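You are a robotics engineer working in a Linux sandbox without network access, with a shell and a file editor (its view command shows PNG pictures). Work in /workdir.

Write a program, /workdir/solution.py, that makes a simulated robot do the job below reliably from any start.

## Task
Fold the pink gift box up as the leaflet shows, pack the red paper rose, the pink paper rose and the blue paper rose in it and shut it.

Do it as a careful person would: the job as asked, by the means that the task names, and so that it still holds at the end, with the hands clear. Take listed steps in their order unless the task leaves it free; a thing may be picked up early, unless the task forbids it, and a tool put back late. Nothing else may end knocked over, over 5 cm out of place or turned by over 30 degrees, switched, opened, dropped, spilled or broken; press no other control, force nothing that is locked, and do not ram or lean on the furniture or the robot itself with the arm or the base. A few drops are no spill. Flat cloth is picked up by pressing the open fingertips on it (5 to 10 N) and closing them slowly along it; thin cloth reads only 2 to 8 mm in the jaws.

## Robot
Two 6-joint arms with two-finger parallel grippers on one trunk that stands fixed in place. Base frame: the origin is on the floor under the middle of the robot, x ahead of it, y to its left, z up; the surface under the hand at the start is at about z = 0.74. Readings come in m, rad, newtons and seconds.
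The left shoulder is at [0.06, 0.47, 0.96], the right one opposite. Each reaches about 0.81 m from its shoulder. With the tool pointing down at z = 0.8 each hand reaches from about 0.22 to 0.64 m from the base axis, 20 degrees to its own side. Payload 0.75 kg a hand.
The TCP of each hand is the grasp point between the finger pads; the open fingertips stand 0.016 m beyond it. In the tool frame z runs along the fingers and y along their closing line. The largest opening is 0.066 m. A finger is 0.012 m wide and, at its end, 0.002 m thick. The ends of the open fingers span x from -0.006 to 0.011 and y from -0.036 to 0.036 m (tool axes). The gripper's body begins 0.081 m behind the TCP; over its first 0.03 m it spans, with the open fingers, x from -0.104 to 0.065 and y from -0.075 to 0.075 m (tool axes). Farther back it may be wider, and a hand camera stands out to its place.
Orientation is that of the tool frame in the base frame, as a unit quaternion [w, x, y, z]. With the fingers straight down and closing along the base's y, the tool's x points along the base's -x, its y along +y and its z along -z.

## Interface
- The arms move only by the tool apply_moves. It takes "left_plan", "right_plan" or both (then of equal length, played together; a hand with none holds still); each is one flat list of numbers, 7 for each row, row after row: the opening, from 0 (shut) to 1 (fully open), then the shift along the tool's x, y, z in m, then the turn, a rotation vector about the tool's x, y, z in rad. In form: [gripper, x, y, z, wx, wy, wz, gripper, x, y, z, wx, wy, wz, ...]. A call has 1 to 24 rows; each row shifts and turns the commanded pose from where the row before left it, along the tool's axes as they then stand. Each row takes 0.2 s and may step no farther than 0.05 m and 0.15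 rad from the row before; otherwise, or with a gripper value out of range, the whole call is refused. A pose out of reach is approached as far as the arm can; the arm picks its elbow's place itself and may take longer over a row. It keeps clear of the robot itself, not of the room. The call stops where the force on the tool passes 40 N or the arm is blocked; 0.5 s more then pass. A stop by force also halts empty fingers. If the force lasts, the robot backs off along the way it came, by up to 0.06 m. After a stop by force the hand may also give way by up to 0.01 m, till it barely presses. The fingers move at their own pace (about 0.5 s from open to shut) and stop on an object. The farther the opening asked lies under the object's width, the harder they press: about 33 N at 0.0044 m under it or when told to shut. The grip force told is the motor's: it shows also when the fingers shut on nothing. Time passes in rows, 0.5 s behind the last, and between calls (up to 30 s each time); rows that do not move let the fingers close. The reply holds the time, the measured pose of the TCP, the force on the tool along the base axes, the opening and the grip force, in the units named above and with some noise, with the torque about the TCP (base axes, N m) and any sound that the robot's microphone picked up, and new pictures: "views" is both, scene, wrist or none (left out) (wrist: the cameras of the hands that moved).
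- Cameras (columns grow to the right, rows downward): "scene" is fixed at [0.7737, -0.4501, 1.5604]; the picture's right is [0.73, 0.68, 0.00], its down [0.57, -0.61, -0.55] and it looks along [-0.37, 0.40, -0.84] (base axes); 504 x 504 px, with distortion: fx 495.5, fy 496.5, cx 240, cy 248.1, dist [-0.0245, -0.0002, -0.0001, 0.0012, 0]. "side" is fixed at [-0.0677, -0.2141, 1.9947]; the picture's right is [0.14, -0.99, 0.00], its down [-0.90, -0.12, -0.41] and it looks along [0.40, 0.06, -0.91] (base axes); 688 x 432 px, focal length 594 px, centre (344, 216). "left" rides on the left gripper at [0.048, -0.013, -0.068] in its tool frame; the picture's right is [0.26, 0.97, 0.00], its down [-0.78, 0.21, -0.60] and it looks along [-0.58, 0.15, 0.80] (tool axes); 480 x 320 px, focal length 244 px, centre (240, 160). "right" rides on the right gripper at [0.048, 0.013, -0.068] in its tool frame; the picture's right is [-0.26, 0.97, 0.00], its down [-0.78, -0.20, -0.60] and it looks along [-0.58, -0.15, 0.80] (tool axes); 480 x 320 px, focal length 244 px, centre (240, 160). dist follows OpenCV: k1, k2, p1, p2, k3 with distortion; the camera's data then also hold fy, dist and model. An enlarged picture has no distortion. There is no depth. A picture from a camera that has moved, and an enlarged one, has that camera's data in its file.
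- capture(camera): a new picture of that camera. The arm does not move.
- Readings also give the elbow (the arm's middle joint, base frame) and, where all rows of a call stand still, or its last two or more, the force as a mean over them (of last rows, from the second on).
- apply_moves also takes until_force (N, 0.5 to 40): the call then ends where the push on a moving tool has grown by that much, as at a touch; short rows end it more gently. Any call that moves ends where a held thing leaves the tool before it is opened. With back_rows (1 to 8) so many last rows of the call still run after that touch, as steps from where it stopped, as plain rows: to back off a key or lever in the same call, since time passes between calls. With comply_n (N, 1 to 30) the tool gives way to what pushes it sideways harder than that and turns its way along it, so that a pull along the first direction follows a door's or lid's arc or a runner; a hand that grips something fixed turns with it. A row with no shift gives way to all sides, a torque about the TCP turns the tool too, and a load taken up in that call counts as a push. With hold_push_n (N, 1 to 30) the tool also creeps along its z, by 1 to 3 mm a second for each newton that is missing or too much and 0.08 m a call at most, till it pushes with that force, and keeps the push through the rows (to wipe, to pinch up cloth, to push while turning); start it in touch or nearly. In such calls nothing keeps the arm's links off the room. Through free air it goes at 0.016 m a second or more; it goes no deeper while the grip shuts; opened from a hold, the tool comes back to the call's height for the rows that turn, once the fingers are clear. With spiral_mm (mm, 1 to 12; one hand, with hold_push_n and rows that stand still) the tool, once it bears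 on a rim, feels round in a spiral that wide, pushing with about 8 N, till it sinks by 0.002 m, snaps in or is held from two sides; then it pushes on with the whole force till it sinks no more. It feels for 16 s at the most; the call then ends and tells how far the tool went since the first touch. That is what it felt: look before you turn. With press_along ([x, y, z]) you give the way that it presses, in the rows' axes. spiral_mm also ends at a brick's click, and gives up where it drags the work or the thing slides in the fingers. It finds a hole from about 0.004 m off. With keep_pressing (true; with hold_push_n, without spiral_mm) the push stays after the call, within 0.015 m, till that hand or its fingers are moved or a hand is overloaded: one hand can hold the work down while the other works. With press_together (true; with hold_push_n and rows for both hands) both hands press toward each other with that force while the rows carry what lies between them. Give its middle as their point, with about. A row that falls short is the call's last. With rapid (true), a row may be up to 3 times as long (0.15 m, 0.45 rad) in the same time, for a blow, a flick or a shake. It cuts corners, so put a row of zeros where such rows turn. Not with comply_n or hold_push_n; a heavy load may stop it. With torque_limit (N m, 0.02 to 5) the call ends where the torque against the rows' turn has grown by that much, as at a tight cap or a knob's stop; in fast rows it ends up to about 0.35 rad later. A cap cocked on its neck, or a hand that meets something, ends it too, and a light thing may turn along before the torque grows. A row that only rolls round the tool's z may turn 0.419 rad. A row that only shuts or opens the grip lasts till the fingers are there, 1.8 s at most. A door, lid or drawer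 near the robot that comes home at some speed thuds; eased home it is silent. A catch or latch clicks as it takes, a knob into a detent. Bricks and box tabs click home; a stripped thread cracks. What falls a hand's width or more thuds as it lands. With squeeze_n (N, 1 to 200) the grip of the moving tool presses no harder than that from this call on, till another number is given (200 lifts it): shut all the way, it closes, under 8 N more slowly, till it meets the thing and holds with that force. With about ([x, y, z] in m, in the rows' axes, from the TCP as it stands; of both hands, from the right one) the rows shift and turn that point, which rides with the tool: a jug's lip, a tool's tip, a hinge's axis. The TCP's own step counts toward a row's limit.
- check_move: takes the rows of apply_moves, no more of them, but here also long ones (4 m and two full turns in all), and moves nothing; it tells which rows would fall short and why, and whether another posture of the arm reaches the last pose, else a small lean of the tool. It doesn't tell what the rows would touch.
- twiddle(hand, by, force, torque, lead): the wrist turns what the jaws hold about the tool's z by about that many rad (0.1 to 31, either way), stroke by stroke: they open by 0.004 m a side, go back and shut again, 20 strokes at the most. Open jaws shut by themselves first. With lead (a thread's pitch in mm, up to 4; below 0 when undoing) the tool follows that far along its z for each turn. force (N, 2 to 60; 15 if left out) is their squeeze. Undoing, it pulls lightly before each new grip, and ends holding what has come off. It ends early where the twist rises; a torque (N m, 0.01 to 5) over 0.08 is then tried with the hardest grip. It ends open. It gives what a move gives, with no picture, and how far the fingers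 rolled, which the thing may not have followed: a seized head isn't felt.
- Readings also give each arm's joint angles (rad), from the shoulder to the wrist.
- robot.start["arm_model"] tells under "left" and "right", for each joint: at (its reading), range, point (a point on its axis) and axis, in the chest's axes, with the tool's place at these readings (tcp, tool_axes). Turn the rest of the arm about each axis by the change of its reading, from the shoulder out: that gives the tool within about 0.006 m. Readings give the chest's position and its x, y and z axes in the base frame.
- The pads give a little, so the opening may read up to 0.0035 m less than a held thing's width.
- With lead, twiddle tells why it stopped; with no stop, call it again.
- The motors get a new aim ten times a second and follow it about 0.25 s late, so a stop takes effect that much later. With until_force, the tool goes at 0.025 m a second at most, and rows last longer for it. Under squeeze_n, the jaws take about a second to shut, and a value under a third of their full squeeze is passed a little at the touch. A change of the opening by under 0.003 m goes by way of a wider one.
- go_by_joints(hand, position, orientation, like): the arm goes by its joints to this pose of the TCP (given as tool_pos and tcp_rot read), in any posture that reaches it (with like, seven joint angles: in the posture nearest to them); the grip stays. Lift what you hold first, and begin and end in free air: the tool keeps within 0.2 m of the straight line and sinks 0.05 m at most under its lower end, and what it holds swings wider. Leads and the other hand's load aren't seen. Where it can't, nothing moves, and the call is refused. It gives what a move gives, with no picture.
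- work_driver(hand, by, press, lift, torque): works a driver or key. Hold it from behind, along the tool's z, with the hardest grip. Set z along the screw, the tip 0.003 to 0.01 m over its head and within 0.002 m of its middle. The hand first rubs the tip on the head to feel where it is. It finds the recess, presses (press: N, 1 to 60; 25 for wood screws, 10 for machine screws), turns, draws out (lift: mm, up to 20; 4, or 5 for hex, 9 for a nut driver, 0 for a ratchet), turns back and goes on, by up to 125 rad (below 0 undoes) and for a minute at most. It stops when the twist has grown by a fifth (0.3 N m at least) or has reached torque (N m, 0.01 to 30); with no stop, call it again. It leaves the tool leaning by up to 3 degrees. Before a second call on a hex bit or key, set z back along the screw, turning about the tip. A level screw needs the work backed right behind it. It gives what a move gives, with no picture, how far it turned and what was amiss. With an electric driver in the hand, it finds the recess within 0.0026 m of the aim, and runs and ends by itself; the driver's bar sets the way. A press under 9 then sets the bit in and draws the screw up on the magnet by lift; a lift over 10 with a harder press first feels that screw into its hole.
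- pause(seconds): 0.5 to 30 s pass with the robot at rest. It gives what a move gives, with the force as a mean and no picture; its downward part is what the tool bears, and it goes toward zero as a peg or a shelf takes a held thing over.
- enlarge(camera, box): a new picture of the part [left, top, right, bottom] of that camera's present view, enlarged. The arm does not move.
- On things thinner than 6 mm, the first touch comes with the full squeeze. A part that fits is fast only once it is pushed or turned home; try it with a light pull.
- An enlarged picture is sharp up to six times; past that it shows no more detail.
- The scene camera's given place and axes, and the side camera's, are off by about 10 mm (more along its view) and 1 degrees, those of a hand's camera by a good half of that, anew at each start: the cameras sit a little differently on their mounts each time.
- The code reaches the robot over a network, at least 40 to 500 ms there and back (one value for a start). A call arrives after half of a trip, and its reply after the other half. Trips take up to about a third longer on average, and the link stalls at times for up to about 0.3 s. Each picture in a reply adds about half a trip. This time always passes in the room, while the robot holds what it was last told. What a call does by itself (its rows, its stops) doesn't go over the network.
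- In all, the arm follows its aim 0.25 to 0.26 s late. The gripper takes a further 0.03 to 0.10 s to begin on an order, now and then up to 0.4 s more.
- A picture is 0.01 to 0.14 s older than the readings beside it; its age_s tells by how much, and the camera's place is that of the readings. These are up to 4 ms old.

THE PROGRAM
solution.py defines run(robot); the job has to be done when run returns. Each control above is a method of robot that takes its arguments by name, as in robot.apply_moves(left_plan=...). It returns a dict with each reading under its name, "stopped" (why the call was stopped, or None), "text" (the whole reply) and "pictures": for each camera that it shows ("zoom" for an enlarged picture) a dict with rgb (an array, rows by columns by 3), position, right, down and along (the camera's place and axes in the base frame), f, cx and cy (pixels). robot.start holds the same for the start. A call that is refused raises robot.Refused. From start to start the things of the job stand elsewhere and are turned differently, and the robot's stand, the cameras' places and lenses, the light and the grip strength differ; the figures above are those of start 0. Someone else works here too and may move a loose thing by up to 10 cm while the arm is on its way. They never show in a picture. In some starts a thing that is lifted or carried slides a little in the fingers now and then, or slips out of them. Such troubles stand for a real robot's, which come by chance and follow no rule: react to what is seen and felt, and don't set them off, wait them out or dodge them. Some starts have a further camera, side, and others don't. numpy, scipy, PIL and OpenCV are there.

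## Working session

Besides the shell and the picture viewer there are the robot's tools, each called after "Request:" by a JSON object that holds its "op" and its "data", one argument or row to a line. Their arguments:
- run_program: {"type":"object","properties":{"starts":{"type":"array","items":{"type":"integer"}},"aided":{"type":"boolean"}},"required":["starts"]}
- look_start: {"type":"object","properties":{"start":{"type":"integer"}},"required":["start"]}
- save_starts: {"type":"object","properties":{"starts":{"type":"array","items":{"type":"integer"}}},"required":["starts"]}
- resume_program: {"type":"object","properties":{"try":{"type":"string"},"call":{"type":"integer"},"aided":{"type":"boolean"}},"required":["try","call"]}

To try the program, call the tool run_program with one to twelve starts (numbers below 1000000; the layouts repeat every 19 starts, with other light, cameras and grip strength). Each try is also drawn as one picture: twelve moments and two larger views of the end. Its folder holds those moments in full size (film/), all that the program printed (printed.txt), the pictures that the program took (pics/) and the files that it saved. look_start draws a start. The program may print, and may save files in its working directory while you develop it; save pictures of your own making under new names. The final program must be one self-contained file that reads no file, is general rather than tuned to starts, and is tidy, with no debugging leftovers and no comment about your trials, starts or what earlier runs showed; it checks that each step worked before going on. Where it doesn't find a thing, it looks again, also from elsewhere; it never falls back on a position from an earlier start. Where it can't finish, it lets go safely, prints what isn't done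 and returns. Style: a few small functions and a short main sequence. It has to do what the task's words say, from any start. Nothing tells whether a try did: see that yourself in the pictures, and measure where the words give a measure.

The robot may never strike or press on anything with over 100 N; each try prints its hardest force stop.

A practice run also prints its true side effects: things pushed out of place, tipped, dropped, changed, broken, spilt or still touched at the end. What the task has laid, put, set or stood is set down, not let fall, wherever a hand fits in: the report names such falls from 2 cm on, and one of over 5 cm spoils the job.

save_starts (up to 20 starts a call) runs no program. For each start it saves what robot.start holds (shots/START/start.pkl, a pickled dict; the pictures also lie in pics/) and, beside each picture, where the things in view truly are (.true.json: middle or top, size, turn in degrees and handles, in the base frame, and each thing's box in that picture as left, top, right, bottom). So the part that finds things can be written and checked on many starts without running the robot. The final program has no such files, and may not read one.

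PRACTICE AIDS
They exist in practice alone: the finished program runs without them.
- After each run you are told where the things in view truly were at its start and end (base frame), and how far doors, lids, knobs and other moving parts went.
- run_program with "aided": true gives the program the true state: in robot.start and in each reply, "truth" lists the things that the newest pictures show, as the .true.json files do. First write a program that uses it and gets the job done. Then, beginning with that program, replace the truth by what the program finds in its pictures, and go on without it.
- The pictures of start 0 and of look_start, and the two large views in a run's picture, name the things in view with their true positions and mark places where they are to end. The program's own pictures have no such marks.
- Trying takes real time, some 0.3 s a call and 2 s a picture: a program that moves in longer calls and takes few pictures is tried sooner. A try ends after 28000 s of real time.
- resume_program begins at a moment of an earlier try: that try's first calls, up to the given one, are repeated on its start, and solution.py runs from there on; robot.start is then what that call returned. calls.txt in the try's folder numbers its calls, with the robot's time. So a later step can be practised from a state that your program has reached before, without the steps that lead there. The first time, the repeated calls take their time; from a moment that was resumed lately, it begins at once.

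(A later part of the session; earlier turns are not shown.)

```bash
cd /workdir; ls; wc -l dev/*.py; cat sum.sh; cat mk.sh
```

```text
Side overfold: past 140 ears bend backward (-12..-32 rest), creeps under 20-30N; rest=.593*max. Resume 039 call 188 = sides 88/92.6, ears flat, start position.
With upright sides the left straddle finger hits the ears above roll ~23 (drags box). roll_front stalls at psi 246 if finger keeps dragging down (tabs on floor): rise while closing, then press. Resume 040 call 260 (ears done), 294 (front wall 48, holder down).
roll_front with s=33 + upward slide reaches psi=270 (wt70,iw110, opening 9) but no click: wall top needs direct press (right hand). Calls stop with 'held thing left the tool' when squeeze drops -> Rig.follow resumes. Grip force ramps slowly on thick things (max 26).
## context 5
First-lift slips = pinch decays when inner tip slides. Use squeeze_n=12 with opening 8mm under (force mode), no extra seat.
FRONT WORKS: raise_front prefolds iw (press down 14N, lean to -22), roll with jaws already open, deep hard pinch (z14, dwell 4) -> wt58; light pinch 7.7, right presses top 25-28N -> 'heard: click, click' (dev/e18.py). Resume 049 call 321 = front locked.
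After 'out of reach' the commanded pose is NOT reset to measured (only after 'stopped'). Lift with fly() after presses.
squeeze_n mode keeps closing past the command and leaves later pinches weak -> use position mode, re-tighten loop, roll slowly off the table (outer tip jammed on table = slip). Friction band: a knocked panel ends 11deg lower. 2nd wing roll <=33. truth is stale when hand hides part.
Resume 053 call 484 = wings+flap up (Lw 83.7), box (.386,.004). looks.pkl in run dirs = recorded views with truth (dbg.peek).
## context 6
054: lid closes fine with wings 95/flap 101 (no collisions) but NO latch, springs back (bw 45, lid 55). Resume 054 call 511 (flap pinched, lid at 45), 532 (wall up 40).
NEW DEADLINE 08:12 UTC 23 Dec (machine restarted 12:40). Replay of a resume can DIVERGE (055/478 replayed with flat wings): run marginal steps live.
run_program runs starts in PARALLEL (sim 1.45x faster than real); reply costs ~900 tokens per start. Small grip changes don't drop a held rose.
dev
dry.py
ed.py
geom.py
mk.sh
pics
rect.py
runs
shots
show.sh
solution.py
start0
sum.sh
tile.py
tmp
vb.sh
   192 dev/box.py
   167 dev/cal.py
    24 dev/cal1.py
    30 dev/cal2.py
   413 dev/core.py
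   140 dev/dbg.py
     8 dev/e1.py
    12 dev/e10.py
    10 dev/e11.py
    13 dev/e12.py
    12 dev/e13.py
     4 dev/e14.py
    29 dev/e15.py
    10 dev/e16.py
    40 dev/e17.py
    24 dev/e18.py
     5 dev/e19.py
    22 dev/e2.py
    24 dev/e20.py
     7 dev/e21.py
    11 dev/e22.py
    21 dev/e23.py
    16 dev/e24.py
    24 dev/e25.py
    21 dev/e26.py
    19 dev/e27.py
    18 dev/e3.py
    27 dev/e4.py
    18 dev/e5.py
    14 dev/e6.py
    29 dev/e7.py
    16 dev/e8.py
    16 dev/e9.py
    54 dev/fing.py
    98 dev/flat.py
   302 dev/fold.py
   302 dev/fold_062.py
     1 dev/full.py
    10 dev/kin0.py
    64 dev/lib.py
    57 dev/main.py
   318 dev/moves.py
    30 dev/moves0.py
    21 dev/ortho.py
   207 dev/roses.py
    10 dev/s1.py
   151 dev/steps.py
    19 dev/t1.py
    21 dev/t2.py
    26 dev/tt.py
    54 dev/vis0.py
   100 dev/vision.py
     1 dev/x.py
  3282 total
#!/bin/bash
# sum.sh RUN : one short report per start
for d in /workdir/runs/$1_start*; do echo "--- $(basename $d): $(grep -c STOPPED $d/log.txt) stops; $(grep '^==' $d/log.txt | awk '{gsub(/[][]/,"",$2); printf "%s ", $2}')"; grep "EXC\|FAILED\|DONE\|False\|REFUSED\|thud" $d/log.txt | cut -c1-${2:-230} | head -${3:-7}; done
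#!/bin/bash
# mk.sh experiment [run-number call]
cd /workdir; cat $(cat dev/PARTS) dev/dbg.py dev/$1.py > solution.py
if [ -n "$3" ]; then python3 - <<P
import pickle,glob
f=open(glob.glob('runs/$2/snaps.pkl')[0],'rb'); got=None
try:
    while True:
        d=pickle.load(f)
        if d['n']==$3: got=d
except EOFError: pass
assert got; pickle.dump(got,open('tmp/state.pkl','wb'))
P
echo "BLOB='$(base64 -w0 tmp/state.pkl)'" >> solution.py
fi
python3 -c "import ast;ast.parse(open('solution.py').read())"; python3 -m pyflakes solution.py 2>/dev/null | grep -v "redefinition\|imported but"
```

```bash
cd /workdir; ./sum.sh 075 220 14
```

```text
--- 075_start0: 11 stops; 110 143 293 424 694 783 845 1050 1175 1213 1271 1324 1413 1454 
   observe FAILED 0.0256269396922402
[666] EXC Failed('the box does not look as expected') [('attempt', 1571), ('raise_panel', 1438), ('observe', 870)]
== [1454] 2870s DONE | Fs=90 Ns=92 FF=90 NF=90 FB=90 NB=89 fw=89 wt=82 iw=97 bw=87 lid=95 Fw=95 Nw=97 fl=85 [307. -51.  -1.]
--- 075_start1: 9 stops; 110 126 211 367 448 514 557 707 818 872 930 983 1100 1142 
[1027] carry l pink False [346. 197.] [327. -65.] lean 12
== [1142] 2175s DONE | Fs=89 Ns=90 FF=90 NF=90 FB=89 NB=89 fw=89 wt=86 iw=93 bw=87 lid=93 Fw=98 Nw=101 fl=87 [306. -49.   1.]
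--- 075_start10: 6 stops; 109 143 239 337 403 468 512 648 724 852 890 943 1011 1057 
== [1057] 1931s DONE | Fs=89 Ns=91 FF=90 NF=90 FB=89 NB=89 fw=89 wt=89 iw=90 bw=87 lid=93 Fw=98 Nw=98 fl=87 [303. -44.   1.]
--- 075_start13: 6 stops; 110 143 261 407 639 
   observe FAILED 0.02661430164851946
[579] EXC Failed('the box does not look as expected') [('attempt', 1571), ('raise_panel', 1438), ('observe', 870)]
   observe FAILED 0.026651373772706755
[607] EXC Failed('the box does not look as expected') [('attempt', 1571), ('raise_panel', 1438), ('observe', 870)]
   observe FAILED 0.025992508128292936
[635] EXC Failed('the box does not look as expected') [('attempt', 1571), ('raise_panel', 1438), ('observe', 870)]
[639] EXC Failed(Failed('the box does not look as expected')) [('attempt', 1575)]
== [639] 1185s FAILED | Fs=88 Ns=94 FF=-16 NF=-36 FB=-16 NB=-36 [400. -86.  -4.]
--- 075_start17: 8 stops; 108 156 289 415 744 809 853 1175 1265 1374 1439 1492 1560 1601 
[658] EXC Failed('the near side does not stay up') [('attempt', 1571), ('raise_panel', 1445)]
== [1601] 3663s DONE | Fs=91 Ns=92 FF=90 NF=90 FB=89 NB=89 fw=89 wt=91 iw=88 bw=87 lid=94 Fw=99 Nw=101 fl=86 [303. -52.   0.]
--- 075_start2: 10 stops; 110 126 259 388 542 631 675 828 973 1045 1120 1175 1244 1288 
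   observe FAILED 0.026577121077163684
[514] EXC Failed('the box does not look as expected') [('attempt', 1571), ('raise_panel', 1438), ('observe', 870)]
== [1288] 2677s DONE | Fs=89 Ns=91 FF=90 NF=90 FB=89 NB=89 fw=89 wt=91 iw=88 bw=87 lid=94 Fw=95 Nw=94 fl=86 [318. -50.   0.]
--- 075_start4: 6 stops; 108 177 388 512 579 640 684 873 999 1070 1128 1181 1387 
[124] carry l red False [326.  98.] [450. 255.] lean 12
[298] EXC Failed('the box could not be brought within reach of both hands') [('attempt', 1571), ('lay_out', 1429), ('settle', 1423)]
[1243] EXC Failed('the red rose was not found') [('attempt', 1571), ('pack_roses', 1528), ('sight_rose', 961)]
[1313] EXC Failed('the red rose was not found') [('attempt', 1571), ('pack_roses', 1528), ('sight_rose', 961)]
[1383] EXC Failed('the red rose was not found') [('attempt', 1571), ('pack_roses', 1528), ('sight_rose', 961)]
[1387] EXC Failed(Failed('the red rose was not found')) [('attempt', 1575)]
== [1387] 2463s FAILED | Fs=89 Ns=91 FF=90 NF=90 FB=86 NB=87 fw=89 wt=82 iw=97 bw=43 Fw=98 Nw=102 fl=63 [307. -50.   0.]
--- 075_start5: 4 stops; 110 110 224 298 368 435 497 691 771 810 866 925 1014 1058 
== [1058] 2034s DONE | Fs=90 Ns=91 FF=90 NF=90 FB=89 NB=89 fw=89 wt=92 iw=88 bw=87 lid=93 Fw=97 Nw=98 fl=86 [297. -49.   1.]
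--- 075_start6: 1 stops; 110 127 223 348 414 477 521 842 955 1024 1061 1114 1183 1226 
== [1226] 2232s DONE | Fs=89 Ns=91 FF=90 NF=90 FB=90 NB=89 fw=89 wt=80 iw=99 bw=87 lid=94 Fw=99 Nw=101 fl=86 [305. -51.  -2.]
--- 075_start9: 8 stops; 110 110 242 452 520 605 648 888 995 1066 1124 1175 1270 1312 
[1237] carry l blue False [329. 282.] [287. -32.] lean 12
== [1312] 2462s DONE | Fs=89 Ns=91 FF=90 NF=90 FB=90 NB=89 fw=89 wt=81 iw=98 bw=87 lid=94 Fw=98 Nw=102 fl=86 [299. -49.   1.]
```

```bash
cd /workdir; cat dev/core.py
```

```text
"""Folds the pink gift box as its leaflet shows, packs the three paper roses and shuts it."""
import re
from contextlib import suppress
from copy import copy
from itertools import product

import cv2
import numpy as np
from scipy.ndimage import distance_transform_edt, map_coordinates
from scipy.optimize import least_squares
from scipy.spatial.transform import Rotation

MM = 0.001
HANDS = {"left": 1, "right": -1}          # with the sign of their side
TABLE_Z = 0.74
FULL_OPENING = 0.066
TIP = np.array([3.2, 0.0, 16.0]) * MM     # middle of the shut fingertips, tool frame
DOWN = np.diag([-1.0, 1.0, -1.0])         # the tool's axes with the fingers straight down


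class Failed(Exception):
    """A step could not be done."""


# ---------------------------------------------------------------- geometry

def turn(vector):
    """Rotation matrix of a rotation vector."""
    return cv2.Rodrigues(np.asarray(vector, float))[0]


def turn_vector(matrix):
    return Rotation.from_matrix(matrix).as_rotvec()


def about(axis, degrees):
    """Rotation matrix about x, y or z (0, 1, 2)."""
    return turn(np.eye(3)[axis] * np.radians(degrees))


def frame(rotation=np.eye(3), origin=(0, 0, 0)):
    result = np.eye(4)
    result[:3, :3], result[:3, 3] = rotation, origin
    return result


def twist(six):
    return frame(turn(six[:3]), six[3:])


def untwist(pose):
    return np.r_[turn_vector(pose[:3, :3]), pose[:3, 3]]


def pivot(point, vector):
    """Frame that turns about an axis through a point."""
    rotation = turn(vector)
    return frame(rotation, point - rotation @ point)


def inverse(pose):
    return frame(pose[:3, :3].T, -pose[:3, :3].T @ pose[:3, 3])


def carry(pose, points):
    return np.asarray(points) @ pose[:3, :3].T + pose[:3, 3]


def unit(vectors):
    vectors = np.asarray(vectors, float)
    return vectors / (np.linalg.norm(vectors, axis=-1, keepdims=True) + 1e-12)


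def gap(start, end):
    """Shift and turn (base axes) that lead from one pose to another."""
    return np.r_[end[:3, 3] - start[:3, 3], turn_vector(end[:3, :3] @ start[:3, :3].T)]


def heading(degrees):
    return np.array([np.cos(np.radians(degrees)), np.sin(np.radians(degrees))])


def planar(x, y, angle=0.0):
    """Frame on the table."""
    return frame(turn([0, 0, angle]), (x, y, TABLE_Z))


def hand_pose(ground, point, lean=(0, 0), spin=0):
    """Fingertip pose at a point (mm) of a frame on the table; the wrist leans toward its X and Y by these degrees."""
    tilt = turn(np.radians([-lean[1], lean[0], 0]))
    return ground @ frame(tilt @ about(2, spin) @ DOWN, np.array(point, float) * MM)


def camera_frame(picture):
    axes = Rotation.from_matrix(np.c_[picture["right"], picture["down"], picture["along"]])
    return frame(axes.as_matrix(), picture["position"])


def lifted(pose, height):
    return frame(origin=(0, 0, height)) @ pose


def at_least(pose, height):
    """The pose, lifted to this height over the table if it is lower."""
    return lifted(pose, max(0, TABLE_Z + height - pose[2, 3]))


def nudged(pose, six):
    return frame(turn(six[3:]) @ pose[:3, :3], pose[:3, 3] + six[:3])


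# ---------------------------------------------------------------- arms

STIFFNESS = np.array([50.0, 320, 240, 45, 110, 20])          # of the joints, N m per rad
STICTION = np.array([2.5, 12, 5.5, 3, 5, 3]) * 1e-3          # by how much a moving joint trails, rad
MOST_TRIM = np.array([0.008, 0.008, 0.012, 0.025, 0.025, 0.025])
NO_PUSH = np.zeros(6)


def pressing(force, along=(0, 0)):
    return np.r_[along, -force, 0, 0, 0.0]


class Arm:
    """Kinematics of one arm. Its poses are those of the point between the fingertips."""

    def __init__(self, start, name):
        model = start["arm_model"][name]
        self.name = name
        self.used = [i for i, (low, high) in enumerate(model["range"]) if high > low]
        chest = np.array(start["chest position"])
        self.points = np.array(model["point"])[self.used] + chest
        self.axes = unit(np.array(model["axis"])[self.used])
        self.zero = np.array(model["at"])[self.used]
        self.limits = np.array(model["range"])[self.used] + [0.06, -0.06]
        axes = Rotation.from_matrix(np.array(model["tool_axes"]).T).as_matrix()
        self.home = frame(axes, model["tcp"] + chest) @ frame(origin=TIP)
        self.errors = np.zeros(18)      # of the joints' zeros, the arm's foot and the camera's mount
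        self.trim = np.zeros(6)         # by how much it hangs off its aim
        self.adrift = False             # whether its commanded pose is in doubt
        self.parked = False
        self.read(start)
        self.rest()
        self.aim = frame(DOWN, self.reading[:3, 3])
        self.camera = inverse(self.reading) @ camera_frame(start["pictures"][name])
        self.grip = min(1.0, self.opening / FULL_OPENING)

    def read(self, reply):
        w, x, y, z = reply[self.name + "_tcp_rot"]
        tool = frame(Rotation.from_quat([x, y, z, w]).as_matrix(), reply[self.name + "_tool_pos"])
        self.reading = tool @ frame(origin=TIP)
        self.joints = np.array(reply[self.name + "_joint angles"])[self.used]
        self.opening, self.squeeze = reply[self.name + "_opening"], reply[self.name + "_gripper_force"]
        self.load = np.r_[reply[self.name + "_force"], reply[self.name + "_wrist_torque"]]

    def rest(self):
        """The commanded pose has become the measured one."""
        self.aim, self.goal, self.push = self.reading, self.pose, NO_PUSH
        planned = self.solve(self.reading, self.joints)
        self.planned, self.heading = self.joints if planned is None else planned, np.zeros(6)

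    def learn(self, miss):
        """Later moves make up for this miss (shift and turn from the goal)."""
        trim = np.clip(self.trim - miss, -MOST_TRIM, MOST_TRIM)
        miss, self.trim = self.trim - trim, trim
        self.goal = nudged(self.goal, miss)
        self.planned = self.reach(self.goal, self.planned)[1]

    def correct(self, errors):
        self.errors = errors
        self.goal = self.true_pose(self.planned)

    def links(self, joints):
        result = [np.eye(4)]
        for point, axis, angle in zip(self.points, self.axes, joints - self.zero):
            result.append(result[-1] @ pivot(point, axis * angle))
        return result

    def correction(self, joints, errors=None):
        """Frame that takes what is read at these joint angles to where it truly is."""
        errors = self.errors if errors is None else errors
        foot = frame(origin=self.points[1]) @ twist(errors[6:12]) @ frame(origin=-self.points[1])
        return foot @ self.links(joints + errors[:6])[-1] @ inverse(self.links(joints)[-1])

    @property
    def pose(self):
        return self.correction(self.joints) @ self.reading

    def forward(self, joints):
        """The pose at these joint angles, and its slope."""
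        links = self.links(joints)
        pose = links[-1] @ self.home
        axes = np.array([link[:3, :3] @ axis for link, axis in zip(links, self.axes)])
        points = np.array([carry(link, point) for link, point in zip(links, self.points)])
        return pose, np.c_[np.cross(axes, pose[:3, 3] - points), axes].T

    def true_pose(self, joints):
        return self.correction(joints) @ self.forward(joints)[0]

    def solve(self, pose, joints):
        """Joint angles near the given ones at which the arm reads this pose, or None."""
        for _ in range(40):
            now, slope = self.forward(joints)
            miss = gap(now, pose)
            if np.abs(miss).max() < 1e-4:
                return joints
            step = np.linalg.solve(slope.T @ slope + 1e-5 * np.eye(6), slope.T @ miss)
            joints = np.clip(joints + step / max(1, np.abs(step).max() / 0.3), *self.limits.T)
        return joints if np.abs(miss).max() < 1e-3 else None

    def reach(self, pose, joints):
        """What the arm reads at a true pose, and its joint angles there."""
        for _ in range(2):
            reading = inverse(self.correction(joints)) @ pose
            joints = self.solve(reading, joints)
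            if joints is None:
                raise Failed(f"the {self.name} arm does not reach {np.round(pose[:3, 3], 3)}")
        return reading, joints

    @property
    def untwisted(self):
        return np.r_[self.planned[:3], 0, 1, 0]

    def posture(self, pose, near=None):
        """Joint angles for a true pose, near the given ones or with the wrist untwisted; None if it is out of reach."""
        try:
            return self.reach(pose, self.untwisted if near is None else near)[1]
        except Failed:
            return None

    def between(self, first, last, count=4):
        """Poses on the way from one set of joint angles to another."""
        return [self.true_pose(joints) for joints in np.linspace(first, last, count + 2)[1:-1]]

    def ease(self, pose, near=None):
        """1 where the wrist is well bent at this pose, so that the arm can move on in any direction; less where it is straight."""
        joints = self.posture(pose, near)
        return -9 if joints is None else min(1, joints[4] / 0.3)

    def row(self, pose, grip, push):
        """Plans a row to a true pose, allowing for the joints' friction and for how they give under the push."""
        reading, joints = self.reach(pose, self.planned)
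        change = 0.6 if push[2] < -15 else 2
        self.heading = np.clip(self.heading + np.clip((joints - self.planned) / 0.002, -change, change), -1, 1)
        slope = self.forward(joints)[1]
        friction = np.linalg.solve(slope @ slope.T + 1e-6 * np.eye(6), slope @ (STICTION * STIFFNESS * self.heading))
        friction[2] *= np.clip(1 + push[2] / 15, 0, 1)
        aim = nudged(reading, slope @ (slope.T @ (friction + push) / STIFFNESS) + self.trim)
        move = untwist(frame(origin=TIP) @ inverse(self.aim) @ aim @ frame(origin=-TIP))
        move /= max(1, np.linalg.norm(move[:3]) / 0.149, np.linalg.norm(move[3:]) / 0.049)
        self.aim = self.aim @ frame(origin=-TIP) @ twist(move) @ frame(origin=TIP)
        self.goal, self.grip, self.push, self.planned = pose, grip, push, joints
        return [float(np.clip(grip, 0, 1)), *move[3:], *move[:3]]


class Rig:
    """Moves the arms along true poses and takes pictures with true camera poses."""

    def __init__(self, robot):
        self.robot = robot
        self.arms = {hand: Arm(robot.start, hand) for hand in HANDS}
        self.reply, self.clicks = robot.start, 0

    def note(self, reply):
        self.reply = reply
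        self.clicks += reply["text"].count("click")
        for arm in self.arms.values():
            arm.read(reply)

    def rows(self, paths, step, swing):
        """Cuts paths of (pose, grip, push) into rows, each with the arm's state after it and its leg of the path."""
        arms = {hand: copy(self.arms[hand]) for hand in paths}
        rows = {hand: [] for hand in paths}
        for leg, goals in enumerate(zip(*paths.values())):
            starts = [copy(arm) for arm in arms.values()]
            ways = [gap(start.goal, goal[0]) for start, goal in zip(starts, goals)]
            count = int(max(max(np.linalg.norm(way[:3]) / step, np.linalg.norm(way[3:]) / swing,
                                np.linalg.norm(goal[2][:3] - start.push[:3]) / 8)
                            for start, way, goal in zip(starts, ways, goals)) + 0.95) or 1
            for hand, start, way, (_, grip, push) in zip(paths, starts, ways, goals):
                for share in np.arange(1, count + 1) / count:
                    row = arms[hand].row(nudged(start.goal, way * share), start.grip + (grip - start.grip) * share,
                                         start.push + (push - start.push) * share)
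                    rows[hand].append((row, copy(arms[hand]), leg))
        for hand in paths:      # the fingers are quicker than the arm: they keep a row behind
            grips = [self.arms[hand].grip] + [row[0] for row, _, _ in rows[hand]]
            for grip, (row, _, _) in zip(grips, rows[hand][:-1]):
                row[0] = grip
        return rows

    def move(self, paths, step=0.03, swing=0.1, **options):
        """Plays the paths together. Tells whether they ran to their end."""
        rows = self.rows(paths, step, swing)
        for first in range(0, len(next(iter(rows.values()))), 24):
            parts = {hand: rows[hand][first:first + 24] for hand in rows}
            plans = {hand + "_plan": [float(x) for row, *_ in part for x in row] for hand, part in parts.items()}
            reply = self.robot.apply_moves(**plans, **options)
            short = re.search(r"out of reach.*?row (\d+)", reply["text"])
            stop = re.search(r"in row (\d+)", reply["stopped"] or "") or short
            for hand, part in parts.items():
                row, state, leg = part[min(int(stop[1]), len(part)) - 1 if stop else -1]
                vars(self.arms[hand]).update(vars(state), grip=row[0], parked=False)
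            self.note(reply)
            if reply["stopped"]:
                self.recover([hand for hand in HANDS if hand not in paths])
            elif short:
                for hand in paths:
                    self.anchor(hand)
            if reply["stopped"] or short:
                self.stop, self.leg = reply["stopped"] or "", leg
                return False
        return True

    def recover(self, idle):
        """A stop lets both arms rest where they are; an idle hand that was pressing presses again."""
        pushes = {hand: self.arms[hand].push for hand in idle}
        for arm in self.arms.values():
            arm.rest()
            arm.adrift = True
        for hand, push in pushes.items():
            if push.any():
                self.go(hand, self.arms[hand].pose, push=push)

    def anchor(self, hand):
        """After a stop or a row that fell short the commanded pose is in doubt, so it is set anew to where the hand is."""
        arm, place = self.arms[hand], [self.reply[hand + name] for name in ("_tool_pos", "_tcp_rot", "_joint angles")]
        arm.rest()
        try:
            self.note(self.robot.go_by_joints(hand=hand, position=place[0], orientation=place[1], like=place[2]))
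            arm.adrift, arm.trim = False, np.array([0, 0, 0.005, 0, 0, 0])
        except self.robot.Refused:
            arm.adrift = True

    def follow(self, hand, path, **options):
        """Like move, but goes on where the call ended only because the card no longer pressed on the fingers."""
        for _ in range(5):
            if self.move({hand: path}, **options):
                return True
            if "left the tool" not in self.stop:
                break
            pose, _, push = path[self.leg]
            path = [(pose, self.arms[hand].grip, push)] + path[self.leg:]
        return False

    def go(self, hand, *poses, grip=None, push=NO_PUSH, **options):
        grip = self.arms[hand].grip if grip is None else grip
        return self.move({hand: [(pose, grip, push) for pose in poses]}, **options)

    def fly(self, hand, *poses, **options):
        """A move through free air, which also tells how far the arm hangs off its goal."""
        arm = self.arms[hand]
        if self.go(hand, *poses, **options):
            miss = gap(arm.goal, arm.pose)
            arm.adrift |= np.linalg.norm(miss[:3] * [1, 1, 0.6]) > 0.015
            arm.learn(miss)
        elif "left the tool" not in self.stop and np.linalg.norm(gap(arm.pose, poses[-1])[:3]) > 0.015:
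            raise Failed(f"the way of the {hand} hand is blocked")

    def travel(self, hand, pose, height=0.075, **options):
        """Up to this height over the table or more, across (by way of the joints if the wrist has far to turn) and down."""
        arm = self.arms[hand]
        ways = [(level, at_least(arm.goal, level), at_least(pose, level))
                for level in np.linspace(max(height, arm.goal[2, 3] - TABLE_Z, pose[2, 3] - TABLE_Z), height, 4)]
        level, start, end = max(ways, key=lambda way: arm.ease(way[1], arm.planned) + arm.ease(way[2]))
        first, last = arm.reach(start, arm.planned)[1], arm.reach(end, arm.untwisted)[1]
        between = arm.between(first, last) if np.abs(last - first)[3:].max() > 1 else []
        if np.abs(gap(start, end)).max() > 0.02:
            self.fly(hand, start, *(at_least(middle, level - 0.01) for middle in between), end, **options)
        if arm.adrift:
            self.anchor(hand)
            self.fly(hand, end, **options)
        if np.abs(gap(arm.goal, pose)).max() > 0.002:
            self.fly(hand, pose, **options)

    def park(self, hand):
        if not self.arms[hand].parked:
            self.travel(hand, frame(DOWN, (0.3, 0.36 * HANDS[hand] - 0.06, 0.98)), grip=1, squeeze_n=200)
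            self.arms[hand].parked = True

    def hop(self, hand, pose, height=0.075, **options):
        """Travels to a pose. The other hand makes room first, unless it is holding the box down."""
        for other, arm in self.arms.items():
            if other != hand and not arm.push.any():
                self.park(other)
        self.travel(hand, pose, height, **options)

    def insist(self, goals, leads):
        """Brings the hands to their goals against a force that yields: each aim leads its hand by as much as that lags."""
        for _ in range(4):
            self.move({hand: [(frame(origin=leads[hand]) @ pose, *rest)] for hand, (pose, *rest) in goals.items()}, step=0.008)
            lags = {hand: gap(self.arms[hand].pose, pose)[:3] * [1, 1, not push.any()] for hand, (pose, _, push) in goals.items()}
            if np.linalg.norm(list(lags.values()), axis=1).max() < 0.003:
                break
            for hand, lag in lags.items():
                leads[hand] = np.clip(leads[hand] + lag, -0.02, 0.02)

    def wait(self, seconds):
        self.note(self.robot.pause(seconds=seconds))

    def look(self, hand, point, distance, lean, spin=0, least=0.11):
        """Takes a picture that shows a point of the table just above the fingertips."""
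        arm = self.arms[hand]
        spot = carry(arm.camera, unit([0, -0.3, 1]) * distance * MM)
        homeward = np.r_[unit(arm.points[0, :2] - point[:2]), 0]
        for nearer, share in product((0, 0.03, 0.06, 0.09), (1, 0.75, 0.5, 0.25, 0)):
            pose = hand_pose(planar(*point[:2]), homeward * nearer / MM, np.multiply(lean, share), spin) @ frame(origin=-spot)
            if arm.ease(at_least(pose, least)) == 1:
                break
        else:
            raise Failed(f"the {hand} hand cannot look at {np.round(point[:2], 3)}")
        self.hop(hand, at_least(pose, least), grip=1, squeeze_n=200)
        self.wait(0.6)
        return View(self.robot.capture(camera=hand)["pictures"][hand], arm)
```

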